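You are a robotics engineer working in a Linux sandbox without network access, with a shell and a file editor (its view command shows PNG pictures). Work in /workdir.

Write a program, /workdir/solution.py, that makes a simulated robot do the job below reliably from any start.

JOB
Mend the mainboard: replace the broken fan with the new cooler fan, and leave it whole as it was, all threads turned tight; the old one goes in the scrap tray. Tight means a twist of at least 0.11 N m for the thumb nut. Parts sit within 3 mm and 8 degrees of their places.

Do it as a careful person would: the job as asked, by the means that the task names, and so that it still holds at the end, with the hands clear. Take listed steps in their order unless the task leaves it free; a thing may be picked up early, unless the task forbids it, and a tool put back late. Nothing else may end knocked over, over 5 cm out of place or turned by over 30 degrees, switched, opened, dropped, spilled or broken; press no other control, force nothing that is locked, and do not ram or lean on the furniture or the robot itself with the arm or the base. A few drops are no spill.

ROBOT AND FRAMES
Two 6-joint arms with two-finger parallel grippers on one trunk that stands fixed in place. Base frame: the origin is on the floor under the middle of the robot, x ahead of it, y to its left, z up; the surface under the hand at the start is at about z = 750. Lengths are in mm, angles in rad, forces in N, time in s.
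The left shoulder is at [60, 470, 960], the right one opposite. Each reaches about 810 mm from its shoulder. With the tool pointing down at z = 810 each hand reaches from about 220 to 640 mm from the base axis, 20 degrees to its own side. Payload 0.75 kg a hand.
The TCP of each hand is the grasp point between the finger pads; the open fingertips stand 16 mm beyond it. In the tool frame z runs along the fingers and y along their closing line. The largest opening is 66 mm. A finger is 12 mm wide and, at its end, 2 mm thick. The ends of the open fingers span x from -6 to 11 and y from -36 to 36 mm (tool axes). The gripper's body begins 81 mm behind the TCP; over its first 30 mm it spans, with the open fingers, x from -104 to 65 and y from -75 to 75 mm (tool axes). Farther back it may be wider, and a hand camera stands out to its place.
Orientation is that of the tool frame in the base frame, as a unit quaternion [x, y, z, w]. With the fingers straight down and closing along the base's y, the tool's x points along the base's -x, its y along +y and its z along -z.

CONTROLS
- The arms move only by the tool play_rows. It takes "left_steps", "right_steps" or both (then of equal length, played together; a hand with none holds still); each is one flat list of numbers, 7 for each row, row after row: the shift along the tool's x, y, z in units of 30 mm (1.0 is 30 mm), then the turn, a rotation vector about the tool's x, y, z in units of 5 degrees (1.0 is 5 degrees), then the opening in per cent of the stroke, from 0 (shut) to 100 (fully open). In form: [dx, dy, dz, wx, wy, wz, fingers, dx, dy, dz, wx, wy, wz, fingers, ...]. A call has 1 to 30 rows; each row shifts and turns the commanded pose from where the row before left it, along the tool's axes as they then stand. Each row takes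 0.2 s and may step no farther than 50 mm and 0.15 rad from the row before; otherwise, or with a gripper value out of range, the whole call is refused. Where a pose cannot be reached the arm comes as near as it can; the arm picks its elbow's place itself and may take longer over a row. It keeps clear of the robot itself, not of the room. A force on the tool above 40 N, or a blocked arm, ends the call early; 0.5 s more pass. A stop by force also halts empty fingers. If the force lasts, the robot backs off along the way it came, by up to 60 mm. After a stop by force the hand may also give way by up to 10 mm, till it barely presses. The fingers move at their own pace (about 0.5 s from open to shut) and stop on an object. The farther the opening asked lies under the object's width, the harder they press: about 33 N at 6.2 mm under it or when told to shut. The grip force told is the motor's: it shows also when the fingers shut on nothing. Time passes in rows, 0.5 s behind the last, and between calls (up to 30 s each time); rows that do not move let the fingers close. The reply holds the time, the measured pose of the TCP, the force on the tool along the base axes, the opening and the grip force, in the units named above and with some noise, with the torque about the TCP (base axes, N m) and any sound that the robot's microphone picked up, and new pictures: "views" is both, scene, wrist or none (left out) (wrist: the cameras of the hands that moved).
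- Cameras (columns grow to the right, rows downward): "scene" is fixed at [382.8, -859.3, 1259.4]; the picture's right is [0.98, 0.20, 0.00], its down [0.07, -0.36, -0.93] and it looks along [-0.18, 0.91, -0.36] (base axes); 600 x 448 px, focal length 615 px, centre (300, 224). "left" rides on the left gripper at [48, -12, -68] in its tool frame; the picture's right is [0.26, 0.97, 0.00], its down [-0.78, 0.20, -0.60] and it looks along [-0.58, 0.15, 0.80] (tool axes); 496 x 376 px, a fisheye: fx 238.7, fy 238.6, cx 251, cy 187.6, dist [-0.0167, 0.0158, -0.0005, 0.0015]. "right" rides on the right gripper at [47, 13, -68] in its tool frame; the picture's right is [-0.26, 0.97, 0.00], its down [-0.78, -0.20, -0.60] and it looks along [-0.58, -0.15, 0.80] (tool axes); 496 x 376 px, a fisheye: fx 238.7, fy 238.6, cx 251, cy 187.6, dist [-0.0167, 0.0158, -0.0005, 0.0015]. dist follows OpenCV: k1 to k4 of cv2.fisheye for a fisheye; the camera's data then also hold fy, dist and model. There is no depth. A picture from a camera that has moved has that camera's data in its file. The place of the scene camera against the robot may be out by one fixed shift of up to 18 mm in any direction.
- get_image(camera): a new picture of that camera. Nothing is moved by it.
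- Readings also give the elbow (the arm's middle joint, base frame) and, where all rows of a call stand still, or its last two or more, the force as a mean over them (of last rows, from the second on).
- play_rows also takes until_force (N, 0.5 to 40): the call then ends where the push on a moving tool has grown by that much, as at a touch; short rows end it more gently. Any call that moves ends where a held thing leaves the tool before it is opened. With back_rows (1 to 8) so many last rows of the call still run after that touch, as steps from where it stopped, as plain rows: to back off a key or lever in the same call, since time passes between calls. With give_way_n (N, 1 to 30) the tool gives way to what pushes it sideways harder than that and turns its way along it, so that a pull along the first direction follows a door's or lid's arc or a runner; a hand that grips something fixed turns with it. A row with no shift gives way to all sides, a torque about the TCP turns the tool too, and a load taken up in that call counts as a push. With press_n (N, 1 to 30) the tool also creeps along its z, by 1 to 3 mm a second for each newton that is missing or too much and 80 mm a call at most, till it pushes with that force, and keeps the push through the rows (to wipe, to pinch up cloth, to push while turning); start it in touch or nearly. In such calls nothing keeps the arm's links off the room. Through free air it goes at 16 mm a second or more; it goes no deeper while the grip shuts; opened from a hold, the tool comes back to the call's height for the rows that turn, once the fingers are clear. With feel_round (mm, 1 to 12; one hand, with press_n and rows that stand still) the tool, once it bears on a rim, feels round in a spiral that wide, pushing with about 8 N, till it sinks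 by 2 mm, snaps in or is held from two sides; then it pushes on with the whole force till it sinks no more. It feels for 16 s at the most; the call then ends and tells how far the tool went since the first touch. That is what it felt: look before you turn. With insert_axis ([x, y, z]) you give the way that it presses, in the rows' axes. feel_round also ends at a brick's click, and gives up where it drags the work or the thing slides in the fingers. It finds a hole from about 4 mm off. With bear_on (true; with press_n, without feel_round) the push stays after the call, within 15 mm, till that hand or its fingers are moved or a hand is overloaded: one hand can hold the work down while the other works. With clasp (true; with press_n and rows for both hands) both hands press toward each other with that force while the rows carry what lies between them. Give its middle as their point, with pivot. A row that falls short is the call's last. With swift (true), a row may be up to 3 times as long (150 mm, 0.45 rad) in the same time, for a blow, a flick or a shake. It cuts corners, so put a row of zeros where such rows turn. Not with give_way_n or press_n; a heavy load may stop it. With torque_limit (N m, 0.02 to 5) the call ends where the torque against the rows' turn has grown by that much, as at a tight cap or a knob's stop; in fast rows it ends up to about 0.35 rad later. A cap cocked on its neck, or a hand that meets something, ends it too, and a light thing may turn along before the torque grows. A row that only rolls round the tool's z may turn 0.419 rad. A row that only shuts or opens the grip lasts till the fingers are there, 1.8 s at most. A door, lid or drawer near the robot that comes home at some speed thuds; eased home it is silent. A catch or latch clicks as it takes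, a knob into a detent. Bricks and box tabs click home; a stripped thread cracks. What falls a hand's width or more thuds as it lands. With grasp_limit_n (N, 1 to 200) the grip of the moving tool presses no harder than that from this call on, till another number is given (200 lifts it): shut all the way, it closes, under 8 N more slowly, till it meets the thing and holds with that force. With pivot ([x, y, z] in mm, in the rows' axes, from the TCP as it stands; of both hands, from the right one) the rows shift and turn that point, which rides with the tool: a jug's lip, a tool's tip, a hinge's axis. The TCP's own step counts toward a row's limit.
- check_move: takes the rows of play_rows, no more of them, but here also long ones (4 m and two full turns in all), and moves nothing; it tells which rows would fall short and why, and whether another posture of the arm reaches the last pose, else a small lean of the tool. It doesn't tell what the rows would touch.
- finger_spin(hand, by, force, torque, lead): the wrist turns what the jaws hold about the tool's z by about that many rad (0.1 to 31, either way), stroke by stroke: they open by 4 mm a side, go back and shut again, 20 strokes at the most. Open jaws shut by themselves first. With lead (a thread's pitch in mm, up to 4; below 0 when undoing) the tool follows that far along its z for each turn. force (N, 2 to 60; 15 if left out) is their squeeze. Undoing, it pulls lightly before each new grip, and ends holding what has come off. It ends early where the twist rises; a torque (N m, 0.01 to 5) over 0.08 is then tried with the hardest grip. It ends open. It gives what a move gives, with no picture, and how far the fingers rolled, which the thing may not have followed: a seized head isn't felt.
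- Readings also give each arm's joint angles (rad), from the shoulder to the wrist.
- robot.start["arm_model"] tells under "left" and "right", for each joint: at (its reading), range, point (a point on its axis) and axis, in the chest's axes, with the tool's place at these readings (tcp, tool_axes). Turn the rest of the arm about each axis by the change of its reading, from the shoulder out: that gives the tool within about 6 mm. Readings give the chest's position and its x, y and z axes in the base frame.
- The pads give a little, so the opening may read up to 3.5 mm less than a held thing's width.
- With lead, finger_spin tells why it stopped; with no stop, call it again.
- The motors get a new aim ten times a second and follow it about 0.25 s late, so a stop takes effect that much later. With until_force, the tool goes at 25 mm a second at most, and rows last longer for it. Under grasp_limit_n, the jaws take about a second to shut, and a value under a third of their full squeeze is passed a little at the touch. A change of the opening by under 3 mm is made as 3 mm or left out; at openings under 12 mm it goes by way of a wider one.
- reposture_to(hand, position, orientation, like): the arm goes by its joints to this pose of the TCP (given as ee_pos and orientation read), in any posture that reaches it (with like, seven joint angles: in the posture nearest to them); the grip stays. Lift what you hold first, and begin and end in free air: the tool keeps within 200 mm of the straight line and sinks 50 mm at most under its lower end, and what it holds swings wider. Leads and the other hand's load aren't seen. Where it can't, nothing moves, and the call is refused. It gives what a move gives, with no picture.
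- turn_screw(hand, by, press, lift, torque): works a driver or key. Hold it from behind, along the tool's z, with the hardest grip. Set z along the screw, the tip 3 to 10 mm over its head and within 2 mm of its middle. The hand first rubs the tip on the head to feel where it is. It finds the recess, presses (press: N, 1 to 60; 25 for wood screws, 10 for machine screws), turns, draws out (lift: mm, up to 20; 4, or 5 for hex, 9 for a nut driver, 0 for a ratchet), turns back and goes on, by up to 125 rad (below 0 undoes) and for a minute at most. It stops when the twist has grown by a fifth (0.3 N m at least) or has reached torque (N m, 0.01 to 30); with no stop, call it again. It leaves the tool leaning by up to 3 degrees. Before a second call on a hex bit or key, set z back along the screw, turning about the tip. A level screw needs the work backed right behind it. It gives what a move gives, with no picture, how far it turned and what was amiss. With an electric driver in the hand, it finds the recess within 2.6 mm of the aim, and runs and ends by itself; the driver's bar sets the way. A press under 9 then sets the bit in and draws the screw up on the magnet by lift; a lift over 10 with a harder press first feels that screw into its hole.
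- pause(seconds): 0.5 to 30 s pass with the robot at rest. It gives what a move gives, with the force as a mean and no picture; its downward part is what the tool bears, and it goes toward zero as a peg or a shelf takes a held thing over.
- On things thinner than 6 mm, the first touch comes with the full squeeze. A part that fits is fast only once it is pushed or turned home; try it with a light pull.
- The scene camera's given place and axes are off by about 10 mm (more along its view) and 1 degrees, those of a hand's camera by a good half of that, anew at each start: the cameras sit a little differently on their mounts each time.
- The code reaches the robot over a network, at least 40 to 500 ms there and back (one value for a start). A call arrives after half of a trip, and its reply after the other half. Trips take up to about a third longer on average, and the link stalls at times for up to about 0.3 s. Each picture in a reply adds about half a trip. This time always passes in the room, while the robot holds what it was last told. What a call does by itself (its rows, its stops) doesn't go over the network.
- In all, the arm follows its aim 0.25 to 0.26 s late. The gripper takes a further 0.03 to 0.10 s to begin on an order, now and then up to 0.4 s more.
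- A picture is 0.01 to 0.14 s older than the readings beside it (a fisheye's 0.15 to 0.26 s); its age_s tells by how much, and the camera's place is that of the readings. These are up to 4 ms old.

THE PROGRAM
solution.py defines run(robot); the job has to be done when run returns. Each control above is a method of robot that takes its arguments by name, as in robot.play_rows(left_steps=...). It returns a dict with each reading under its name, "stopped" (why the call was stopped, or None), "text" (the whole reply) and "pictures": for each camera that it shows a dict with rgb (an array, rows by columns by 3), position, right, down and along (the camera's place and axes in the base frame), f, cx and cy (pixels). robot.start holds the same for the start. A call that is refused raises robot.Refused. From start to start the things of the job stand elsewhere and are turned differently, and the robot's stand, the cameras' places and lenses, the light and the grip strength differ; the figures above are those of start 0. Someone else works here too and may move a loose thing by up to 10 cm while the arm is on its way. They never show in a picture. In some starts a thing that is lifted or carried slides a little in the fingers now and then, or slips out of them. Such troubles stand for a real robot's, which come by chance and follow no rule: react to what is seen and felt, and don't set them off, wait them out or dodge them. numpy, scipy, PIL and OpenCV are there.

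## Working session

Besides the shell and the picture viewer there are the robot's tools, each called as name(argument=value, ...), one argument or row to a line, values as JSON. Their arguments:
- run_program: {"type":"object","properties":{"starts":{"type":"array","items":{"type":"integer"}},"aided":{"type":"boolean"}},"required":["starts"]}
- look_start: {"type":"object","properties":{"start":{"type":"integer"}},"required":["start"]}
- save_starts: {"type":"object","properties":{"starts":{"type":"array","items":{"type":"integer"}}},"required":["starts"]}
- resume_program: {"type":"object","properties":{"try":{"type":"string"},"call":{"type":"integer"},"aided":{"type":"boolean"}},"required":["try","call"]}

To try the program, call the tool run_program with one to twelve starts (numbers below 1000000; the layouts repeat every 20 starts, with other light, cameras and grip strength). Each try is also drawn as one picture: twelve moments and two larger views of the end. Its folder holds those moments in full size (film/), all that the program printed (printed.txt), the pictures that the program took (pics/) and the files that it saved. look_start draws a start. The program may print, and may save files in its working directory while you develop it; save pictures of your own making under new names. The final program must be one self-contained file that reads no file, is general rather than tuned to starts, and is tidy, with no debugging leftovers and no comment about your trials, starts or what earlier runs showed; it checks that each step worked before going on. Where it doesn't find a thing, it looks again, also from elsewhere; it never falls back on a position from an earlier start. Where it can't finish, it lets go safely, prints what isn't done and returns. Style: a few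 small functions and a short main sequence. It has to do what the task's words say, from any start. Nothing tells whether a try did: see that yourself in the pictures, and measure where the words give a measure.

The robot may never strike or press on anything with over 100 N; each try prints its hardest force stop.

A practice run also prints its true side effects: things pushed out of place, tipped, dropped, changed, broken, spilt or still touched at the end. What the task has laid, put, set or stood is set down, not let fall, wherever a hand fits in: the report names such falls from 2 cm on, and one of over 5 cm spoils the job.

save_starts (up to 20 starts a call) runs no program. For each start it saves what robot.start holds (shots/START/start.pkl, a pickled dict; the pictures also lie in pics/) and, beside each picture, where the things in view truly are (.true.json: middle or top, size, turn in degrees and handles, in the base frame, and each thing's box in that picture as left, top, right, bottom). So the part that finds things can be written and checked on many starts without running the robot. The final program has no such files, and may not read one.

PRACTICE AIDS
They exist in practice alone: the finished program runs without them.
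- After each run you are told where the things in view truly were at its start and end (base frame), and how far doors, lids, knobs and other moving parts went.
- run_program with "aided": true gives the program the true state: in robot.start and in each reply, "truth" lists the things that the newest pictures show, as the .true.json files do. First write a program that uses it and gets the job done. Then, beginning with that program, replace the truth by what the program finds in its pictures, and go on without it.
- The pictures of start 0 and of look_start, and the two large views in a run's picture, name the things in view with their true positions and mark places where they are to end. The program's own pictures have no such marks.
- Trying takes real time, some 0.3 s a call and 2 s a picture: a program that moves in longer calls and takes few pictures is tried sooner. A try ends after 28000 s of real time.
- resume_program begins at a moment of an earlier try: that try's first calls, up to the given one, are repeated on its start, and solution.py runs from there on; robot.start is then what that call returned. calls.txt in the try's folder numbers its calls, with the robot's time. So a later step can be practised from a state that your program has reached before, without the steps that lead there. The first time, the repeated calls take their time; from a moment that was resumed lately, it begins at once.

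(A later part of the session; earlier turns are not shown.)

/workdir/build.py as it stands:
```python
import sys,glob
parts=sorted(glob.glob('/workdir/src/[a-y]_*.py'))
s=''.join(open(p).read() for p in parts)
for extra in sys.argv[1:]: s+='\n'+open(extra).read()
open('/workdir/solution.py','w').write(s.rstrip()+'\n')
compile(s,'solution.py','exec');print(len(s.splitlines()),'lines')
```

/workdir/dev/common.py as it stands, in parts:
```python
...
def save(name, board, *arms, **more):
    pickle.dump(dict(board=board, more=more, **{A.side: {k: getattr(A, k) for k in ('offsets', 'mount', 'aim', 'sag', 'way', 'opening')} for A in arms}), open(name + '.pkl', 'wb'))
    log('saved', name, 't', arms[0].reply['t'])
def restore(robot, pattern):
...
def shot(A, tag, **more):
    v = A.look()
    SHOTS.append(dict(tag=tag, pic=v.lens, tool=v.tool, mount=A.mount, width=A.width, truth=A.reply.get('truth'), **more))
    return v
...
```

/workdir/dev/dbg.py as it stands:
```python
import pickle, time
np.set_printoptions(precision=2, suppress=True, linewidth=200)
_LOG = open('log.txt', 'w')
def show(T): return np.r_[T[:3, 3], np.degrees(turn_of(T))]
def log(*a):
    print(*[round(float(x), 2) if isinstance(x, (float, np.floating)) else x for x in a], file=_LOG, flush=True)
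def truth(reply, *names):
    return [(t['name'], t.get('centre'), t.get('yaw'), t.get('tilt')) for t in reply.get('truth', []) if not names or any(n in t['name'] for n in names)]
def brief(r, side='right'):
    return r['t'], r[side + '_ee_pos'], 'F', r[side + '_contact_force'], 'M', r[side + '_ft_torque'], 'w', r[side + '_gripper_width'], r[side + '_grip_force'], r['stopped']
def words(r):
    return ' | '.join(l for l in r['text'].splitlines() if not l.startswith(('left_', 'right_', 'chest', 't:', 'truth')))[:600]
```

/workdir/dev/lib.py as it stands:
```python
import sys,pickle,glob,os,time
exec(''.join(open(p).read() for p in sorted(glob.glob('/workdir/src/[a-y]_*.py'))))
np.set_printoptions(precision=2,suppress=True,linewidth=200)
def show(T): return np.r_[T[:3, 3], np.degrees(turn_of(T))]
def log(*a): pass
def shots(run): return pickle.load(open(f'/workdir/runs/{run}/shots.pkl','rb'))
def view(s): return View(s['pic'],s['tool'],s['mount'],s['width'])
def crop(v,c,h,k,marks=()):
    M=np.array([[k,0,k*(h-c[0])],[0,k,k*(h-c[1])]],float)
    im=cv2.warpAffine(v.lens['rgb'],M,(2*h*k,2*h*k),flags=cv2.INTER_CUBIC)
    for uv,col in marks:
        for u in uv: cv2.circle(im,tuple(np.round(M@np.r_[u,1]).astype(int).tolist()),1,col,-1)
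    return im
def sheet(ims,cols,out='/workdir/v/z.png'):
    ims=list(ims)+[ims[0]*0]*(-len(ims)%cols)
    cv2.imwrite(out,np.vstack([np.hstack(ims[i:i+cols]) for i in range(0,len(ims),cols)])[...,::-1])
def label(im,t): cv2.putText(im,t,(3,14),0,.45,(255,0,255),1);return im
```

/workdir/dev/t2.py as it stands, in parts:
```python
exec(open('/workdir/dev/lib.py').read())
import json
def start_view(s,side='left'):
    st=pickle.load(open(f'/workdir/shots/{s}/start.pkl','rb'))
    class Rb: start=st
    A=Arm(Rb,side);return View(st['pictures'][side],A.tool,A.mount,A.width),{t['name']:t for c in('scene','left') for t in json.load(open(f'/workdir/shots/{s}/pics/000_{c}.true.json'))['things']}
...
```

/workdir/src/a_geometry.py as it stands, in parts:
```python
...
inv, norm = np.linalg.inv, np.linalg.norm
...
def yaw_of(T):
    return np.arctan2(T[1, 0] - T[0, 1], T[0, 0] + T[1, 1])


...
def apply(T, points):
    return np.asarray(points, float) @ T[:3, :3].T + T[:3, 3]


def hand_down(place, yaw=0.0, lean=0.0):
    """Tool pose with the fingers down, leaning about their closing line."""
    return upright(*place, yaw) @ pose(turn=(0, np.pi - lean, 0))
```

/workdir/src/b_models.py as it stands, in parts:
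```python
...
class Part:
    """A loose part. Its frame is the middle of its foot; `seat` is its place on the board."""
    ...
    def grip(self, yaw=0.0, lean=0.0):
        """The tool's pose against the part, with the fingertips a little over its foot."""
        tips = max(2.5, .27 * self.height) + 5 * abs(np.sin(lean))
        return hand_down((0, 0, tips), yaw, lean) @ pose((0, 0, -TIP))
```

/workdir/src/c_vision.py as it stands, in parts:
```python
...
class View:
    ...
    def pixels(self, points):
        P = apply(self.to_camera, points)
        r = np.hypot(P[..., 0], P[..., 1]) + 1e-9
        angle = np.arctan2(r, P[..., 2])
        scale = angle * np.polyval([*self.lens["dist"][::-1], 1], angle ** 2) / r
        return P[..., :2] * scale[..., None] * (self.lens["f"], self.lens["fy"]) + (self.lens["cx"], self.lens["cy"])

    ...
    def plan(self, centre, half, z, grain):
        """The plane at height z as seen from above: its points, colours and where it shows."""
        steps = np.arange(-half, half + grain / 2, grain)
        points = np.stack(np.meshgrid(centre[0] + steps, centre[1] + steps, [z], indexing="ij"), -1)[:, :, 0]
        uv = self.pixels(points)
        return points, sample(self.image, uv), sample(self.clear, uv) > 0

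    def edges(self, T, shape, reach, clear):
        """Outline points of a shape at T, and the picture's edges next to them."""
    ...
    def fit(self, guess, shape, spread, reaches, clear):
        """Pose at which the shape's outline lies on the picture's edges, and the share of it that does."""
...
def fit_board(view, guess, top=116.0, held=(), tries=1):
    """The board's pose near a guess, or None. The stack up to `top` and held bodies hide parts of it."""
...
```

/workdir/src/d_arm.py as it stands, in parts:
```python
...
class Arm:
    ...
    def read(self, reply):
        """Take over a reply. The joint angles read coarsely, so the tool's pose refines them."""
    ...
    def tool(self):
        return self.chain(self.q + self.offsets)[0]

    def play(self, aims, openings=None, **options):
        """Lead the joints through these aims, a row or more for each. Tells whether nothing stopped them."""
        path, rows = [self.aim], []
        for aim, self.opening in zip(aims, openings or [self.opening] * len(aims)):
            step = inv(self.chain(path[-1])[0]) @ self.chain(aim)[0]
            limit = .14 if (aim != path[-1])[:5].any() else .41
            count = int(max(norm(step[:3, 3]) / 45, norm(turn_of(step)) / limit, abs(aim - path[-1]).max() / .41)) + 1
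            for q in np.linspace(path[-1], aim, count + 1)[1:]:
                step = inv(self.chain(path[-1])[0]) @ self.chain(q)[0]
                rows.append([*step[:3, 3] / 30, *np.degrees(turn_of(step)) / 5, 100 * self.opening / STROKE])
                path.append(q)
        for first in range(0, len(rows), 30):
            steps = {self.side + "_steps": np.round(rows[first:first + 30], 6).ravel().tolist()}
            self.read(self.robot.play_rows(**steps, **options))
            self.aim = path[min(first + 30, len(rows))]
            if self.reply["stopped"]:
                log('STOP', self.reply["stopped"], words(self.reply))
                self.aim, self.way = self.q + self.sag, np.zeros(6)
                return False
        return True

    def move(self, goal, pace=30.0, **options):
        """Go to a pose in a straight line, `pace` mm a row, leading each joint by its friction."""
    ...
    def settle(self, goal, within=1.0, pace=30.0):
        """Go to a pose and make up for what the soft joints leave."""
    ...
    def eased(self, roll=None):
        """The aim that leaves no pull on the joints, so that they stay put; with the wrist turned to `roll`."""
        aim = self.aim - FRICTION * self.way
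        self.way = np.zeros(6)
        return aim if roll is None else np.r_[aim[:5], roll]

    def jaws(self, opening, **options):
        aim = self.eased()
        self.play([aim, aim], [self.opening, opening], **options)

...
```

```bash
cd /workdir; cat runs/017_start0/log.txt | tail -n +2 | sed -e 's/  */ /g' | cut -c1-190
```

```text
 [ 293.75 -151.67 750.55 0.04 0.12 -0.14] [([307.0, -167.0, 864.0], 17.0)]
at [ 19.95 -20.05 122.53] lag 0.006 M -0.03 Fz 1.1 w 30.4 0.1 t 980.4 -0.175]
shut [ 18.43 -20.08 123.61] lag -0.030 M -0.04 Fz 0.1 w 17.0 6.6 t 983.6 -0.175]
stroke [ 19.42 -21.02 123.69] lag 0.046 M -0.01 Fz 0.0 w 17.0 6.6 t 987.0 -5.76]
 [ 293.07 -151.4 750.41 0.1 0.2 -0.28] [([307.0, -167.0, 864.0], 62.0)]
shut [ 19.3 -20.35 124.39] lag -0.008 M -0.01 Fz 0.3 w 17.4 7.4 t 993.6 -0.175]
stroke [ 20.03 -20.6 124.61] lag 0.071 M 0.03 Fz 0.1 w 17.4 6.6 t 997.0 -5.76]
 [ 292.91 -151.36 750.1 0.05 0.2 -0.25] [([307.0, -167.0, 863.0], 113.0)]
shut [ 20.17 -20.4 125.41] lag 0.009 M 0.02 Fz -0.4 w 17.4 5.9 t 1003.7 -0.175]
stroke [ 20.13 -20.23 125.44] lag 0.073 M 0.01 Fz -0.2 w 17.4 6.7 t 1007.1 -5.76]
 [ 293.09 -151.05 750.36 0.09 0.14 -0.19] [([307.0, -167.0, 862.0], 159.0)]
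shut [ 20.33 -20.2 125.72] lag 0.005 M 0.05 Fz -0.5 w 17.2 6.6 t 1013.5 -0.175]
stroke [ 20.34 -19.79 125.58] lag 0.086 M 0.04 Fz -0.4 w 17.0 5.3 t 1016.9 -5.76]
 [ 293.05 -151.17 750.43 0.07 0.24 -0.28] [([307.0, -167.0, 862.0], -150.0)]
shut [ 20.14 -20.1 125.81] lag -0.019 M 0.04 Fz 0.7 w 17.4 6.6 t 1024.2 -0.175]
stroke [ 20.06 -20.05 125.89] lag 0.058 M 0.04 Fz -0.4 w 17.4 6.6 t 1027.6 -5.76]
 [ 293.03 -151.08 750.29 0.12 0.17 -0.28] [([307.0, -167.0, 861.0], -101.0)]
shut [ 20.21 -20.1 126.15] lag -0.008 M 0.05 Fz 0.5 w 17.2 5.5 t 1034.1 -0.175]
stroke [ 20.24 -20.08 126.1 ] lag 0.055 M 0.01 Fz -0.2 w 17.2 5.6 t 1037.5 -5.76]
 [ 293.02 -151.3 750.07 0.08 0.19 -0.29] [([307.0, -167.0, 860.0], -56.0)]
shut [ 19.92 -20.46 126.41] lag -0.044 M 0.04 Fz 0.0 w 17.4 7.3 t 1043.9 -0.175]
stroke [ 20.06 -20.51 126.41] lag 0.083 M 0.04 Fz 1.0 w 17.2 6.4 t 1047.3 -5.76]
 [ 293.02 -151.29 750.22 0.08 0.14 -0.27] [([307.0, -167.0, 860.0], 1.0)]
shut [ 21.09 -19.76 126.75] lag -0.005 M -0.01 Fz -0.2 w 17.4 8.2 t 1053.9 -0.175]
STOP stopped in row 9 (right hand): the held thing left the tool; the commanded pose is now the measured one right joints allow a turn about the tool's z of: [2.443, -3.491] | stopped in row
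stroke [ 13.42 -21.71 125.53] lag -0.007 M -0.09 Fz 2.3 w 0.0 25.6 t 1057.0 -3.491] | stopped in row 9 (right hand): the held thing left the tool; the commanded pose is now the measured one
 [ 297.89 -151.2 750.39 0.07 0.19 -0.9 ] [([312.0, -167.0, 860.0], -53.0)]
shut [ 17.58 -21.68 126.62] lag -0.029 M -0.01 Fz -0.8 w 17.4 7.3 t 1066.3 -0.175]
STOP stopped in row 10 (right hand): the held thing left the tool; the commanded pose is now the measured one right joints allow a turn about the tool's z of: [2.618, -3.316] | stopped in ro
stroke [ 25.52 -16.24 130.69] lag -0.007 M 0.01 Fz 0.2 w 4.0 0.3 t 1068.8 -3.316] | stopped in row 10 (right hand): the held thing left the tool; the commanded pose is now the measured one
 [ 297.89 -151.2 750.39 0.07 0.19 -0.9 ] [([297.0, -183.0, 860.0], -51.0)]
shut 6 [ 14.85 -18.16 127.67] lag -0.015 M 0.01 Fz 2.6 w 0.0 0.0 t 1081.9 -2.967]
 turn 0.013 [ 14.49 -18.7 126.9 ] lag 0.017 M 0.09 Fz 1.4 w 0.0 0.1 t 1082.6 -2.967]
 turn 0.026 [ 14.42 -18.8 126.84] lag 0.027 M 0.04 Fz 1.0 w 0.0 0.0 t 1083.4 -2.967]
 turn 0.041 [ 14.39 -18.88 126.77] lag 0.031 M 0.02 Fz 2.2 w 0.0 0.0 t 1084.2 -2.967]
 turn 0.056 [ 14.38 -18.93 126.7 ] lag 0.026 M 0.06 Fz 2.6 w 0.0 0.6 t 1085.0 -2.967]
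 turn 0.072 [ 14.55 -19.08 126.65] lag 0.024 M 0.03 Fz 1.4 w 0.0 0.1 t 1085.7 -3.142]
 turn 0.083 [ 14.61 -19.12 126.66] lag 0.048 M 0.06 Fz 0.8 w 0.0 0.4 t 1086.5 -3.142]
 turn 0.105 [ 14.88 -19.17 126.74] lag 0.001 M 0.02 Fz 1.3 w 0.0 0.1 t 1087.3 -3.142]
 turn 0.117 [ 14.89 -19.23 126.68] lag 0.021 M 0.03 Fz 2.7 w 0.0 0.2 t 1088.1 -3.142]
 turn 0.127 [ 15.12 -19.1 126.64] lag 0.059 M 0.01 Fz 3.4 w 0.0 0.2 t 1088.9 -3.142]
 turn 0.148 [ 15.4 -19.23 126.6 ] lag 0.013 M 0.03 Fz 1.8 w 0.0 0.3 t 1089.6 -3.142]
 turn 0.159 [ 15.4 -19.35 126.51] lag 0.042 M 0.01 Fz 1.8 w 0.0 0.4 t 1090.4 -3.142]
 turn 0.175 [ 15.6 -19.27 126.54] lag 0.033 M 0.02 Fz 1.5 w 0.0 0.3 t 1091.2 -3.142]
 turn 0.187 [ 15.68 -19.29 126.49] lag 0.053 M 0.02 Fz 2.3 w 0.0 0.5 t 1092.0 -3.142]
 turn 0.204 [ 15.77 -19.42 126.42] lag 0.040 M 0.04 Fz 2.0 w 0.0 0.1 t 1092.7 -3.142]
 [ 297.89 -151.2 750.39 0.07 0.19 -0.9 ] [([297.0, -183.0, 860.0], -5.0)]
shut 10 [ 14.68 -19.08 126.04] lag 0.021 M 0.04 Fz 2.1 w 0.0 0.1 t 1098.8 -2.967]
 turn 0.007 [ 14.76 -19.15 125.98] lag 0.055 M 0.02 Fz 1.8 w 0.0 0.1 t 1099.6 -2.967]
 turn 0.021 [ 14.7 -19.18 125.98] lag 0.063 M 0.05 Fz 1.3 w 0.0 0.3 t 1100.4 -2.967]
 turn 0.033 [ 14.78 -19.19 125.99] lag 0.083 M 0.02 Fz 0.7 w 0.0 0.4 t 1101.2 -2.967]
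 turn 0.051 [ 14.78 -19.35 125.9 ] lag 0.064 M 0.0 Fz 0.3 w 0.0 0.6 t 1102.0 -2.967]
 turn 0.061 [ 14.86 -19.3 125.95] lag 0.099 M 0.04 Fz -0.5 w 0.0 0.5 t 1102.7 -3.142]
 turn 0.086 [ 15.08 -19.29 126.04] lag 0.031 M 0.0 Fz 1.1 w 0.2 0.2 t 1103.5 -3.142]
 turn 0.097 [ 15.36 -19.47 126.05] lag 0.053 M 0.04 Fz 1.2 w 0.0 0.0 t 1104.3 -3.142]
 turn 0.110 [ 15.5 -19.53 126.06] lag 0.067 M 0.03 Fz -1.5 w 0.2 0.3 t 1105.1 -3.142]
 turn 0.124 [ 15.48 -19.62 126. ] lag 0.078 M 0.01 Fz -1.1 w 0.2 0.1 t 1105.8 -3.142]
 turn 0.138 [ 15.58 -19.7 125.98] lag 0.081 M 0.01 Fz -1.2 w 0.2 0.3 t 1106.7 -3.142]
 turn 0.155 [ 15.83 -19.59 126.07] lag 0.069 M -0.02 Fz -1.2 w 0.0 0.3 t 1107.5 -3.142]
 turn 0.168 [ 15.9 -19.57 126.15] lag 0.085 M 0.01 Fz 0.1 w 0.0 0.6 t 1108.3 -3.142]
 turn 0.185 [ 16.11 -19.73 126.2 ] lag 0.071 M -0.01 Fz -2.1 w 0.2 0.2 t 1109.0 -3.142]
 turn 0.202 [ 16.3 -19.83 126.21] lag 0.053 M 0.03 Fz 0.1 w 0.2 0.2 t 1109.8 -3.142]
 [ 297.89 -151.2 750.39 0.07 0.19 -0.9 ] [([297.0, -183.0, 860.0], -14.0)]
shut 15 [ 15.18 -19.61 126.1 ] lag -0.002 M 0.01 Fz -0.6 w 0.0 15.0 t 1115.8 -2.967]
 turn 0.004 [ 15.31 -19.51 126.14] lag 0.079 M 0.06 Fz 0.6 w 0.0 15.0 t 1116.6 -2.967]
 turn 0.023 [ 15.2 -19.52 126.09] lag 0.049 M 0.0 Fz 0.1 w 0.0 14.8 t 1117.4 -2.967]
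 turn 0.038 [ 15.3 -19.46 126.14] lag 0.051 M 0.03 Fz -0.3 w 0.0 15.5 t 1118.1 -2.967]
 turn 0.053 [ 15.28 -19.51 126.24] lag 0.051 M 0.06 Fz 0.3 w 0.0 14.7 t 1118.9 -2.967]
 turn 0.070 [ 14.94 -19.35 126.18] lag 0.036 M 0.07 Fz 1.2 w 0.0 15.2 t 1119.7 -3.142]
 turn 0.083 [ 14.92 -19.32 126.13] lag 0.046 M 0.02 Fz 1.3 w 0.0 15.3 t 1120.5 -3.142]
 turn 0.096 [ 14.88 -19.34 126.06] lag 0.064 M 0.04 Fz 1.0 w 0.0 15.0 t 1121.2 -3.142]
 turn 0.115 [ 14.92 -19.27 125.97] lag 0.036 M -0.03 Fz 0.6 w 0.0 14.9 t 1122.0 -3.142]
 turn 0.131 [ 14.95 -19.35 125.91] lag 0.027 M 0.02 Fz 2.2 w 0.0 14.6 t 1122.8 -3.142]
 turn 0.145 [ 14.93 -19.32 125.92] lag 0.037 M 0.01 Fz 0.4 w 0.0 14.8 t 1123.6 -3.142]
 turn 0.157 [ 14.87 -19.38 125.86] lag 0.057 M -0.02 Fz 1.3 w 0.0 15.3 t 1124.3 -3.142]
 turn 0.171 [ 14.97 -19.46 125.83] lag 0.060 M 0.06 Fz -0.2 w 0.0 14.7 t 1125.1 -3.142]
 turn 0.185 [ 15.03 -19.49 125.84] lag 0.071 M 0.07 Fz 0.2 w 0.0 15.5 t 1125.9 -3.142]
 turn 0.201 [ 15.04 -19.42 125.86] lag 0.063 M 0.04 Fz 0.1 w 0.0 14.3 t 1126.7 -3.142]
 [ 297.89 -151.2 750.39 0.07 0.19 -0.9 ] [([297.0, -183.0, 860.0], -35.0)]
shut 22 [ 14.45 -18.88 125.54] lag -0.038 M -0.01 Fz -0.3 w 0.0 6.8 t 1132.2 -2.967]
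 turn 0.009 [ 14.36 -18.85 125.57] lag 0.044 M 0.06 Fz 0.6 w 0.0 6.0 t 1132.9 -2.967]
 turn 0.021 [ 14.23 -19.16 125.49] lag 0.061 M 0.05 Fz -1.2 w 0.0 6.2 t 1133.7 -2.967]
 turn 0.040 [ 14.32 -19.22 125.57] lag 0.034 M 0.04 Fz -2.0 w 0.0 5.7 t 1134.5 -2.967]
 turn 0.054 [ 14.46 -19.07 125.53] lag 0.043 M 0.03 Fz -0.6 w 0.0 6.3 t 1135.2 -2.967]
 turn 0.070 [ 14.46 -19.12 125.64] lag 0.034 M 0.02 Fz -2.1 w 0.0 6.4 t 1136.0 -3.142]
 turn 0.084 [ 14.65 -19.27 125.71] lag 0.045 M 0.0 Fz -0.4 w 0.0 6.5 t 1136.8 -3.142]
 turn 0.099 [ 14.77 -19.3 125.73] lag 0.040 M 0.03 Fz 0.9 w 0.0 6.3 t 1137.5 -3.142]
 turn 0.112 [ 14.73 -19.26 125.74] lag 0.059 M 0.03 Fz 0.6 w 0.0 6.4 t 1138.3 -3.142]
 turn 0.132 [ 14.79 -19.35 125.71] lag 0.024 M 0.02 Fz -0.6 w 0.0 6.3 t 1139.1 -3.142]
 turn 0.146 [ 14.69 -19.3 125.79] lag 0.026 M 0.06 Fz 0.9 w 0.0 6.1 t 1139.9 -3.142]
 turn 0.162 [ 14.71 -19.03 125.73] lag 0.020 M -0.05 Fz 1.4 w 0.0 6.4 t 1140.7 -3.142]
 turn 0.176 [ 15.2 -18.84 125.72] lag 0.027 M 0.03 Fz 0.8 w 0.0 6.1 t 1141.4 -3.142]
 turn 0.188 [ 15.14 -18.9 125.66] lag 0.047 M 0.04 Fz 0.1 w 0.0 6.4 t 1142.2 -3.142]
 turn 0.207 [ 14.74 -19.24 125.63] lag 0.018 M 0.0 Fz -0.6 w 0.0 6.3 t 1143.0 -3.142]
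 [ 297.89 -151.2 750.39 0.07 0.19 -0.9 ] [([297.0, -183.0, 860.0], -43.0)]
shut 200 [ 15.77 -19.66 126.12] lag -0.011 M -0.02 Fz 1.1 w 0.0 25.3 t 1147.9 -2.967]
 turn 0.009 [ 15.81 -19.68 126.12] lag 0.040 M 0.1 Fz 0.0 w 0.0 25.7 t 1149.0 -2.967]
 turn 0.028 [ 15.66 -19.26 126.11] lag 0.016 M 0.04 Fz 0.3 w 0.0 26.2 t 1149.8 -2.967]
 turn 0.042 [ 15.48 -19.47 126.07] lag 0.021 M 0.04 Fz -0.4 w 0.0 25.5 t 1150.5 -2.967]
 turn 0.059 [ 15.21 -19.26 126.08] lag 0.005 M 0.03 Fz 0.4 w 0.0 25.3 t 1151.3 -2.967]
 turn 0.073 [ 15.09 -19.21 126.02] lag 0.017 M -0.01 Fz 0.4 w 0.0 25.3 t 1152.1 -3.142]
 turn 0.086 [ 15.13 -19.22 126.02] lag 0.028 M 0.05 Fz -0.7 w 0.0 26.2 t 1152.8 -3.142]
 turn 0.099 [ 15.15 -19.28 126.02] lag 0.041 M 0.02 Fz 0.8 w 0.0 26.2 t 1153.6 -3.142]
 turn 0.117 [ 15.02 -18.35 125.93] lag 0.023 M 0.01 Fz 0.5 w 0.0 25.8 t 1154.4 -3.142]
 turn 0.127 [ 15.23 -18.8 125.86] lag 0.054 M 0.04 Fz -0.4 w 0.0 25.7 t 1155.2 -3.142]
 turn 0.144 [ 14.89 -19.16 125.71] lag 0.044 M 0.01 Fz -0.7 w 0.0 25.4 t 1155.9 -3.142]
 turn 0.163 [ 15.23 -19.27 125.7 ] lag 0.016 M -0.01 Fz 1.2 w 0.0 26.3 t 1156.7 -3.142]
 turn 0.176 [ 15.24 -19.39 125.7 ] lag 0.031 M 0.06 Fz -1.5 w 0.0 25.8 t 1157.5 -3.142]
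 turn 0.190 [ 15.02 -19.29 125.7 ] lag 0.032 M 0.0 Fz 0.2 w 0.0 25.5 t 1158.4 -3.142]
 turn 0.215 [ 14.47 -18.87 125.62] lag -0.035 M -0.02 Fz 1.2 w 0.0 26.0 t 1159.1 -3.142]
 [ 297.89 -151.2 750.39 0.07 0.19 -0.9 ] [([297.0, -183.0, 860.0], -46.0)]
```

```bash
cd /workdir && sed -i 's/self.aim, self.way = self.q + self.sag, np.zeros(6)/self.aim, self.way = self.q.copy(), np.zeros(6)/' src/d_arm.py && cat > dev/e7.py <<'E'
def main(robot):
    R, L, board = restore(robot, '/workdir/runs/016_*/end.pkl')
    def tell(tag): log(tag, apply(inv(board), R.tool[:3, 3]), 'q %.3f lag %.3f' % (R.q[5], 7 * (R.aim - R.q)[5]), 'M', R.reply['right_ft_torque'][2], 'Fz', R.reply['right_contact_force'][2], 'w', R.width, R.reply['right_grip_force'], 't', R.reply['t'], words(R.reply)[64:])
    def see(tag):
        nonlocal board
        v = shot(R, tag); b = fit_board(v, board, 121, (), 5); board = b if b is not None else board
        log('   ', v.share, show(board), [t[1:3] for t in truth(R.reply, 'nut') if t[1][2] > 800])
    def centre():
        yaw = yaw_of(inv(board) @ R.tool @ inv(hand_down((0, 0, 0))))
        R.settle(board @ hand_down((*stud, 122.5), yaw), 1, 10); tell('at %d' % R.count)
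    stud = (20, -20)
    R.opening = 30
    R.move(board @ hand_down((*stud, 145))); see('above')
    R.play([R.eased(-2.75)], grasp_limit_n=200)
    for k in range(7):
        centre()
        a = R.eased(-2.75); b = np.r_[a[:5], 2.75]
        R.play([a, a, b], [30, 0, 0]); tell('stroke')
        R.play([b, a], [30, 30]); see('stroke')
    centre(); save('end', board, R, L)
    R.jaws(0)
    R.play([R.aim + [0, 0, 0, 0, 0, .6]]); high = 0
    for k in range(70):
        R.play([R.aim + [0, 0, 0, 0, 0, .03]]); tell('  turn')
        high += (R.aim - R.q)[5] * 7 > .5
        if high > 5: break
    R.play([R.eased(R.q[5])]); R.jaws(30); see('after')
E
python3 build.py dev/dbg.py dev/common.py dev/e7.py
```

```text
553 lines
```

resume_program(
  try="016_start0",
  call=664,
  aided=true,
)

```text
start 0: the program ran to its end; ended at 1137 s after 144 calls; force stops 0; side effects: none; picture: runs/018_start0/film.png
truly, at the start (base frame, mm): mainboard middle [288.0, -144.0, 805.0], turned -90.0 degrees; cooler fan middle [345.0, 142.0, 757.0], turned -86.0 degrees; air duct middle [288.0, -144.0, 820.0], turned -90.0 degrees; dust filter middle [288.0, -144.0, 831.0], turned -90.0 degrees; fan grille middle [288.0, -144.0, 840.0], turned -90.0 degrees; brass spacer middle [268.0, -124.0, 849.0], turned -90.0 degrees; brass spacer middle [308.0, -164.0, 849.0], turned -90.0 degrees; thumb nut middle [268.0, -124.0, 860.0], turned -90.0 degrees; thumb nut middle [308.0, -164.0, 860.0], turned -90.0 degrees; broken fan middle [288.0, -144.0, 805.0], turned -90.0 degrees; scrap top [265.0, 242.0, 754.0], turned 133.0 degrees; hard drive middle [492.0, -35.0, 760.0], turned -88.0 degrees; cross screwdriver middle [435.0, -455.0, 765.0], turned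 -86.0 degrees; usb stick middle [500.0, -470.0, 754.0], turned -80.0 degrees; dock erase button middle [559.0, -475.0, 777.0], slid to -0.0 (shut 0.0, open 2.0); patch lead middle [502.0, 159.0, 753.0]
truly, at the end (base frame, mm): mainboard middle [286.0, -148.0, 805.0], turned -91.0 degrees; cooler fan middle [345.0, 142.0, 757.0], turned -86.0 degrees; air duct middle [287.0, -148.0, 820.0], turned -91.0 degrees; dust filter middle [287.0, -148.0, 831.0], turned -91.0 degrees; fan grille middle [287.0, -148.0, 840.0], turned -91.0 degrees; brass spacer middle [266.0, -128.0, 849.0], turned -91.0 degrees; brass spacer middle [306.0, -168.0, 849.0], turned -91.0 degrees; thumb nut middle [256.0, -280.0, 756.0], turned 46.0 degrees; thumb nut middle [306.0, -168.0, 860.0], turned -97.0 degrees; broken fan middle [287.0, -149.0, 805.0], turned -91.0 degrees; scrap top [265.0, 242.0, 754.0], turned 133.0 degrees; hard drive middle [493.0, -166.0, 760.0], turned -91.0 degrees; hard drive middle [492.0, -295.0, 760.0], turned -89.0 degrees; hard drive middle [492.0, -35.0, 760.0], turned -88.0 degrees; steel parts dish middle [490.0, 335.0, 771.0], turned -90.0 degrees; scrap tray middle [265.0, 242.0, 765.0], turned 133.0 degrees
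truly, parts that move: dock erase button slides from 0 (shut) to 2 (open) mm: -0 at the start, -0 to -0 on the way, -0 at the end
```

```bash
cd /workdir; cat runs/018_start0/log.txt | tail -n +2 | sed -e 's/  */ /g' | cut -c1-150
```

```text
 0.92 [ 293.76 -151.67 750.55 0.05 0.11 -0.14] [([307.0, -167.0, 864.0], 17.0)]
at 11 [ 19.98 -20.88 121.1 ] q -2.761 lag 0.010 M 0.06 Fz -3.3 w 30.4 0.0 t 985.2 
stroke [ 19.79 -20.26 120.74] q 2.746 lag 0.031 M 0.01 Fz -0.1 w 16.6 33.2 t 989.3 
 0.94 [ 293.19 -151.27 750.47 0.06 0.21 -0.2 ] [([307.0, -167.0, 864.0], 61.0)]
at 7 [ 19.34 -19.84 122.64] q -2.737 lag -0.021 M -0.01 Fz 1.0 w 30.4 0.1 t 1001.8 
stroke [ 19.21 -20.91 121.99] q 2.744 lag 0.043 M -0.02 Fz -1.9 w 16.8 32.8 t 1005.9 
 0.93 [ 292.43 -151.93 750.38 0.1 0.31 -0.6 ] [([306.0, -168.0, 863.0], 109.0)]
at 8 [ 20.05 -19.97 122.57] q -2.757 lag 0.006 M -0.01 Fz -3.8 w 29.8 0.2 t 1019.4 
stroke [ 20.17 -19.1 122.08] q 2.742 lag 0.056 M 0.02 Fz 0.3 w 16.4 32.9 t 1023.5 
 0.93 [ 292.65 -151.9 750.21 0.11 0.21 -0.65] [([306.0, -168.0, 862.0], 154.0)]
at 1 [ 20.96 -20.03 122.4 ] q -2.733 lag -0.030 M -0.01 Fz 0.1 w 30.4 0.1 t 1030.2 
stroke [ 20.11 -20.46 121.82] q 2.745 lag 0.035 M -0.01 Fz -0.5 w 16.8 33.0 t 1034.2 
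 0.93 [ 292.46 -152.25 750.3 0.03 0.24 -0.66] [([306.0, -168.0, 862.0], -160.0)]
at 7 [ 20.81 -19.87 122.69] q -2.751 lag -0.006 M 0.05 Fz -1.3 w 29.8 0.1 t 1046.7 
stroke [ 20.24 -19.65 122.19] q 2.745 lag 0.038 M -0.01 Fz -0.5 w 16.6 32.9 t 1050.7 
 0.94 [ 292.75 -152. 750.34 0.12 0.25 -0.73] [([306.0, -168.0, 861.0], -115.0)]
at 1 [ 20.58 -19.66 122.05] q -2.744 lag -0.008 M 0.03 Fz -0.5 w 29.6 0.0 t 1057.3 
stroke [ 20.06 -20.07 121.74] q 2.742 lag 0.053 M -0.01 Fz 0.2 w 16.8 33.2 t 1061.2 
 0.94 [ 292.43 -152.34 750.19 0.05 0.21 -0.76] [([306.0, -168.0, 860.0], -69.0)]
at 1 [ 20.24 -20.41 122.96] q -2.738 lag 0.004 M -0.01 Fz -3.8 w 29.6 0.1 t 1067.8 
stroke [ 20.36 -20.35 122.48] q 2.738 lag 0.085 M 0.03 Fz -0.1 w 16.6 33.4 t 1071.8 
 0.93 [ 292.46 -152.3 750.27 0.07 0.19 -0.76] [([306.0, -168.0, 860.0], -24.0)]
at 0 [ 19.7 -20.84 122.28] q -2.744 lag -0.022 M 0.01 Fz -1.4 w 29.6 0.1 t 1077.5 
saved end t 1077.5
 turn [ 19.66 -20.24 122.27] q -2.135 lag 0.145 M 0.22 Fz 1.2 w 16.6 33.3 t 1080.4 
 turn [ 19.67 -20.16 122.33] q -2.105 lag 0.140 M 0.19 Fz 0.2 w 16.6 32.8 t 1081.2 
 turn [ 19.54 -20.15 122.25] q -2.079 lag 0.173 M 0.2 Fz 0.4 w 16.6 32.8 t 1082.1 
 turn [ 19.46 -20.1 122.26] q -2.049 lag 0.174 M 0.23 Fz -0.1 w 16.6 32.9 t 1082.8 
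 turn [ 19.45 -20.13 122.27] q -2.012 lag 0.120 M 0.11 Fz 0.6 w 16.6 33.0 t 1083.6 
 turn [ 19.39 -20.14 122.24] q -1.988 lag 0.163 M 0.18 Fz 0.0 w 16.6 33.2 t 1084.4 
 turn [ 19.34 -20.01 122.26] q -1.960 lag 0.178 M 0.25 Fz -0.2 w 16.6 33.2 t 1085.2 
 turn [ 19.34 -19.94 122.23] q -1.932 lag 0.196 M 0.23 Fz -0.3 w 16.6 33.3 t 1085.9 
 turn [ 19.4 -19.98 122.27] q -1.897 lag 0.156 M 0.23 Fz 0.1 w 16.6 32.5 t 1086.7 
 turn [ 19.34 -20.03 122.22] q -1.871 lag 0.187 M 0.27 Fz 0.5 w 16.6 33.3 t 1087.5 
 turn [ 19.34 -19.92 122.46] q -1.845 lag 0.215 M 0.23 Fz 0.0 w 16.6 33.4 t 1088.4 
 turn [ 19.37 -20. 122.46] q -1.801 lag 0.116 M 0.15 Fz -5.0 w 16.6 32.8 t 1089.2 
 turn [ 19.34 -19.95 122.47] q -1.777 lag 0.159 M 0.26 Fz -1.6 w 16.6 32.8 t 1089.9 
 turn [ 19.33 -19.91 122.26] q -1.752 lag 0.193 M 0.23 Fz 0.1 w 16.6 32.9 t 1090.7 
 turn [ 19.38 -19.81 122.34] q -1.721 lag 0.187 M 0.26 Fz 0.0 w 16.6 32.7 t 1091.5 
 turn [ 19.42 -19.8 122.42] q -1.693 lag 0.198 M 0.31 Fz -0.3 w 16.6 33.0 t 1092.2 
 turn [ 19.43 -19.8 122.38] q -1.667 lag 0.227 M 0.26 Fz 1.0 w 16.6 33.2 t 1093.0 
 turn [ 19.38 -19.72 122.4 ] q -1.636 lag 0.220 M 0.27 Fz -0.6 w 16.6 33.0 t 1093.8 
 turn [ 19.45 -19.76 122.41] q -1.606 lag 0.220 M 0.26 Fz -0.1 w 16.6 32.7 t 1094.6 
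 turn [ 19.6 -19.68 122.42] q -1.569 lag 0.170 M 0.21 Fz -0.7 w 16.6 33.0 t 1095.6 
 turn [ 19.48 -19.69 122.36] q -1.541 lag 0.188 M 0.29 Fz -0.5 w 16.6 32.9 t 1096.3 
 turn [ 19.49 -19.67 122.37] q -1.515 lag 0.216 M 0.32 Fz 0.4 w 16.6 33.3 t 1097.1 
 turn [ 19.61 -19.7 122.41] q -1.488 lag 0.237 M 0.31 Fz -0.6 w 16.6 33.1 t 1097.9 
 turn [ 19.45 -19.58 122.24] q -1.458 lag 0.234 M 0.3 Fz -0.5 w 16.6 33.4 t 1098.7 
 turn [ 19.59 -19.49 122.33] q -1.430 lag 0.247 M 0.3 Fz 1.4 w 16.6 32.7 t 1099.4 
 turn [ 19.63 -19.5 122.36] q -1.395 lag 0.213 M 0.32 Fz -0.7 w 16.6 32.8 t 1100.2 
 turn [ 19.72 -19.44 122.38] q -1.372 lag 0.260 M 0.3 Fz 0.7 w 16.6 32.9 t 1101.0 
 turn [ 19.56 -19.4 122.37] q -1.330 lag 0.181 M 0.25 Fz 0.1 w 16.6 33.7 t 1101.8 
 turn [ 19.49 -19.31 122.35] q -1.311 lag 0.255 M 0.33 Fz -0.3 w 16.6 33.3 t 1102.5 
 turn [ 19.59 -19.22 122.42] q -1.285 lag 0.285 M 0.35 Fz -0.5 w 16.8 33.3 t 1103.3 
 turn [ 19.7 -19.29 122.42] q -1.239 lag 0.172 M 0.22 Fz -0.5 w 16.8 33.1 t 1104.1 
 turn [ 19.63 -19.27 122.39] q -1.218 lag 0.235 M 0.32 Fz 0.1 w 16.8 33.1 t 1104.9 
 turn [ 19.8 -19.32 122.29] q -1.170 lag 0.107 M 0.17 Fz 1.7 w 16.8 32.8 t 1105.6 
 turn [ 19.86 -19.53 122.36] q -1.152 lag 0.194 M 0.3 Fz -0.4 w 16.8 32.6 t 1106.4 
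 turn [ 20.01 -19.48 122.44] q -1.107 lag 0.089 M 0.16 Fz 1.1 w 16.8 32.8 t 1107.2 
 turn [ 20.02 -19.77 122.45] q -1.085 lag 0.147 M 0.26 Fz 0.9 w 16.8 32.5 t 1108.0 
 turn [ 20.01 -19.82 122.39] q -1.056 lag 0.150 M 0.14 Fz 0.5 w 16.8 33.1 t 1108.8 
 turn [ 20.14 -20.05 122.36] q -1.012 lag 0.056 M 0.11 Fz -0.3 w 16.8 33.0 t 1109.6 
 turn [ 20.23 -20.13 122.41] q -0.995 lag 0.141 M 0.17 Fz -0.7 w 16.6 32.9 t 1110.4 
 turn [ 20.25 -20.33 122.33] q -0.951 lag 0.049 M 0.1 Fz -0.2 w 16.6 33.4 t 1111.2 
 turn [ 20.3 -20.34 122.35] q -0.923 lag 0.061 M 0.14 Fz 0.9 w 16.6 33.2 t 1112.0 
 turn [ 20.35 -20.49 122.35] q -0.900 lag 0.106 M 0.15 Fz -0.3 w 16.6 33.4 t 1112.7 
 turn [ 20.36 -20.61 122.29] q -0.874 lag 0.135 M 0.19 Fz 1.3 w 16.4 33.3 t 1113.5 
 turn [ 20.48 -20.81 122.28] q -0.852 lag 0.190 M 0.26 Fz 3.5 w 16.4 32.7 t 1114.3 
 turn [ 20.67 -20.95 122.44] q -0.821 lag 0.188 M 0.24 Fz 0.7 w 16.4 32.9 t 1115.0 
 turn [ 20.56 -21.16 122.46] q -0.792 lag 0.193 M 0.27 Fz 1.4 w 16.6 33.1 t 1115.8 
 turn [ 20.69 -21.52 122.44] q -0.766 lag 0.222 M 0.27 Fz -0.4 w 16.6 33.0 t 1116.6 
 turn [ 20.57 -21.64 122.3 ] q -0.735 lag 0.215 M 0.3 Fz -1.1 w 16.4 32.4 t 1117.4 
 turn [ 20.48 -21.69 122.35] q -0.703 lag 0.203 M 0.27 Fz -0.2 w 16.6 33.1 t 1118.2 
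 turn [ 20.61 -21.83 122.31] q -0.674 lag 0.204 M 0.29 Fz 0.2 w 16.6 32.8 t 1118.9 
 turn [ 20.56 -22.08 122.41] q -0.641 lag 0.184 M 0.2 Fz 0.3 w 16.6 33.0 t 1119.7 
 turn [ 20.59 -22.14 122.42] q -0.617 lag 0.231 M 0.25 Fz 0.0 w 16.6 33.3 t 1120.5 
 turn [ 20.46 -22.4 122.43] q -0.584 lag 0.210 M 0.22 Fz 0.6 w 16.8 32.5 t 1121.2 
 turn [ 20.29 -22.85 122.39] q -0.545 lag 0.142 M 0.16 Fz 0.0 w 16.6 32.9 t 1122.0 
 turn [ 20.06 -23.11 122.41] q -0.504 lag 0.068 M 0.14 Fz -1.4 w 16.4 32.8 t 1122.8 
 turn [ 20.09 -23.31 122.34] q -0.481 lag 0.114 M 0.15 Fz 4.8 w 16.4 32.7 t 1123.6 
 turn [ 20.05 -23.47 122.29] q -0.461 lag 0.187 M 0.25 Fz 8.3 w 16.4 32.8 t 1124.4 
 turn [ 19.86 -23.56 122.26] q -0.426 lag 0.154 M 0.22 Fz 4.6 w 16.2 33.1 t 1125.3 
 turn [ 19.68 -23.73 122.18] q -0.397 lag 0.155 M 0.26 Fz 5.0 w 16.2 32.9 t 1126.0 
 turn [ 19.7 -23.87 122.17] q -0.371 lag 0.188 M 0.24 Fz 5.2 w 16.2 33.6 t 1126.8 
 turn [ 19.48 -23.97 122.2 ] q -0.347 lag 0.231 M 0.27 Fz 3.7 w 16.2 33.6 t 1127.6 
 turn [ 19.38 -24.14 122.19] q -0.316 lag 0.223 M 0.27 Fz 3.4 w 16.2 33.1 t 1128.4 
 turn [ 19.19 -24.34 122.25] q -0.285 lag 0.214 M 0.28 Fz 5.3 w 16.2 33.1 t 1129.2 
 turn [ 18.86 -24.62 122.12] q -0.250 lag 0.182 M 0.26 Fz 3.1 w 16.0 33.0 t 1129.9 
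 turn [ 18.5 -24.76 122.13] q -0.211 lag 0.114 M 0.12 Fz 5.1 w 15.8 33.3 t 1130.7 
 turn [ 18.43 -24.78 122.13] q -0.187 lag 0.158 M 0.18 Fz 6.9 w 15.8 33.0 t 1131.5 
 turn [ 18.2 -24.97 122.14] q -0.157 lag 0.158 M 0.18 Fz 7.4 w 15.5 33.1 t 1132.2 
 turn [ 18.07 -25.05 122.08] q -0.115 lag 0.077 M 0.14 Fz 6.0 w 15.3 33.3 t 1133.0 
 turn [ 17.66 -25.13 122.08] q -0.082 lag 0.052 M 0.06 Fz 8.3 w 14.9 33.1 t 1133.8 
 turn [ 17.24 -25.23 121.95] q -0.049 lag 0.029 M 0.06 Fz 6.9 w 14.7 33.7 t 1134.5 
 0.89 [ 293.09 -152.44 750.4 0.19 0.04 -0.74] [([306.0, -168.0, 860.0], -97.0)]
```

```bash
cd /workdir && cat > dev/t4.py <<'E'
exec(open('/workdir/dev/t2.py').read().split("if __name__")[0])
ims=[];st=[]
V=[start_view(s,side)[0] for s in list(range(20))+[21,25] for side in (('left',) if s%2 else ('right',))]+[view([s for s in shots(r) if s['tag']=='all'][0]) for r in('013_start0','013_start21')]
for v in V:
    pts,col,shown=v.plan((380,v.tool[1,3]),300,750,2)
    red,green,blue=np.moveaxis(cv2.blur(col,(3,3)),2,0)
    wood=shown&(red>1.1*blue)&(red<2.4*blue)&(green<1.02*red)&(green>.62*red)
    ref=np.median(red[wood]);st.append(np.median(col[wood],0))
    wood&=red>.6*ref
    im=col.astype('u1').copy();im[~wood]=im[~wood]*.4+np.array([0,0,110])
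    ims.append(im[::-1,::-1].copy())
print(np.array(st).round().astype(int).tolist())
sheet(ims,6)
E
python3 dev/t4.py
cat > dev/t5.py <<'E'
exec(open('/workdir/dev/lib.py').read())
P=dict(nut=Part('nut',9,12,(0,0,0)),spacer=Part('spacer',6.5,10,(0,0,0)),fan=Part('fan',25,15,(0,0,0)),duct=Part('duct',25,14,(0,0,0)),filter=Part('filter',25,9,(0,0,0)),grille=Part('grille',25,8,(0,0,0)))
ims=[]
for n,p in P.items():
    out=[]
    for s in shots('016_start0'):
        if s['tag']!=n+' held':continue
        v=view(s);r=[]
        for clear in (v.clear,v.clear*0+1):
            T,sh=v.fit(v.tool@inv(p.grip()),p.shape,[3,3,2,.01,.05,1e-4 if p.round else .05],(10,7,5,3,2,1.5),clear);r+=[sh,*show(p.grip()@inv(v.tool)@T)[:5]]
        out.append(r)
    out=np.array(out);print(n,'\n',out if p.round else out[-3:])
    Pp,uv,_,_=v.edges(T,p.shape,1.5,v.clear);k=5 if p.round else 2
    ims.append(crop(v,v.pixels(apply(T,[0,0,5])),190//k,k,[(v.pixels(apply(T,Pp)),(0,255,0))]))
sheet(ims,3,'/workdir/v/z2.png')
E
python3 dev/t5.py
```

```text
[[237, 196, 141], [227, 184, 138], [167, 141, 103], [202, 160, 115], [225, 181, 133], [199, 159, 115], [219, 195, 153], [160, 134, 93], [193, 165, 122], [225, 179, 131], [204, 170, 137], [200, 164, 119], [199, 164, 122], [203, 163, 116], [211, 172, 130], [220, 185, 139], [230, 186, 138], [196, 148, 106], [215, 168, 127], [215, 173, 125], [207, 161, 112], [222, 182, 137], [203, 163, 116], [214, 176, 132]]
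nut 
 [[ 0.72 -0.63 -0.41  0.22  0.06  0.91  0.87 -0.45 -0.18  0.35  0.16  0.21]
 [ 0.76 -0.75 -0.2   0.17  0.03  1.6   0.87 -1.02 -0.09  0.98  0.08  1.49]
 [ 0.76 -0.83 -0.07  0.23 -0.    2.5   0.91 -1.02 -0.16  0.73 -0.02  2.48]
 [ 0.83 -0.94  0.08  0.26  0.03  2.46  0.84 -1.17 -0.05  0.94 -0.02  2.24]
 [ 0.72 -2.42  0.08  0.97 -0.04  5.68  0.78 -2.11 -0.12  1.4  -0.23  4.05]
 [ 0.61 -1.59 -0.34  0.47  0.    2.67  0.84 -1.91 -0.15  1.15  0.05  3.76]
 [ 0.83 -2.29 -0.4   0.51 -0.04  3.69  0.91 -2.59 -0.14  1.45  0.09  3.56]
 [ 0.76 -2.41 -0.13  0.61  0.    4.15  0.88 -2.74 -0.1   1.55  0.01  3.86]
 [ 0.83 -3.19 -0.58  0.65  0.04  4.56  0.89 -4.04 -0.24  3.05 -0.18  4.41]]
spacer 
 [[ 0.34 -0.66 -0.38 -0.09  0.   -0.01  0.72 -0.22 -0.31 -0.83 -0.06 -0.39]
 [ 0.43 -0.5  -0.43 -0.04 -0.   -0.    0.74 -0.23 -0.28 -0.75 -0.02 -0.26]
 [ 0.43 -0.55 -0.22 -0.1   0.   -0.02  0.65 -0.03 -0.45 -1.37 -0.01 -0.14]
 [ 0.43 -0.58 -0.54  0.04 -0.    0.11  0.79  0.01 -0.33 -1.07 -0.08 -0.64]
 [ 0.43 -0.46 -0.52 -0.03 -0.   -0.    0.71 -0.05 -0.43 -1.26 -0.06 -0.21]
 [ 0.38 -0.39 -0.43 -0.07  0.   -0.05  0.82 -0.02 -0.33 -0.96 -0.19 -0.81]
 [ 0.38 -0.46 -0.65 -0.03 -0.   -0.02  0.73 -0.31 -0.35 -0.79 -0.09  0.  ]
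 [ 0.38 -0.45 -0.42 -0.01 -0.    0.04  0.8  -0.12 -0.32 -0.69 -0.07 -0.93]
 [ 0.43 -0.47 -0.19 -0.09  0.   -0.04  0.73 -0.4  -0.19 -0.34 -0.01 -0.34]
 [ 0.34 -1.21  0.38 -0.16 -0.    0.05  0.57 -1.71  0.07  1.16  0.03  2.08]
 [ 0.34  0.24 -0.65  0.13 -0.    0.06  0.63  0.11 -0.44  0.47  0.03  0.64]
 [ 0.34  0.25 -0.34  0.02  0.   -0.03  0.71  0.4  -0.5  -0.22  0.06  1.01]
 [ 0.24  0.03 -0.46  0.08 -0.    0.06  0.82 -0.17 -0.37  0.46  0.02  1.67]
 [ 0.24  0.27 -0.2   0.09 -0.    0.04  0.71  0.43 -0.49  0.12  0.08 -0.63]]
fan 
 [[ 0.81  0.76 -0.25  0.21  0.01 -0.2   0.82  0.78 -0.32  0.18 -0.12 -0.18]
 [ 0.87  0.86 -0.25  0.31 -0.19 -0.52  0.84  0.9  -0.37  0.27 -0.42 -0.55]
 [ 0.76  0.91 -0.39  0.16 -0.1  -0.51  0.73  0.86 -0.39  0.27 -0.31 -0.44]]
duct 
 [[ 0.83 -0.45 -0.16  0.09  0.31 -0.34  0.81 -0.43 -0.31  0.02 -0.04 -0.36]
 [ 0.82 -0.42 -0.16 -0.04  0.27 -0.36  0.82 -0.43 -0.25 -0.06  0.09 -0.31]
 [ 0.78 -0.27 -0.34 -0.4   0.24  0.    0.71 -0.46 -0.33 -0.14  0.    0.33]]
filter 
 [[ 0.96  0.49 -0.26 -0.07  0.02 -0.1   0.93  0.47 -0.28 -0.03 -0.08 -0.02]
 [ 0.96  0.46 -0.3  -0.04 -0.18  0.19  0.92  0.42 -0.27  0.06 -0.18  0.31]
 [ 0.75  0.96 -0.33  1.   -0.32 -7.06  0.74  0.88 -0.27  1.17 -0.37 -6.89]]
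grille 
 [[ 0.76  0.46 -0.23  0.51 -0.14 -0.54  0.78  0.43 -0.28  0.58 -0.3  -0.27]
 [ 0.72  0.42 -0.27  0.43 -0.41 -0.52  0.7   0.43 -0.32  0.42 -0.34 -0.53]
 [ 0.76  0.44 -0.28  0.75 -0.26 -0.86  0.76  0.42 -0.32  0.75 -0.34 -0.95]]
```

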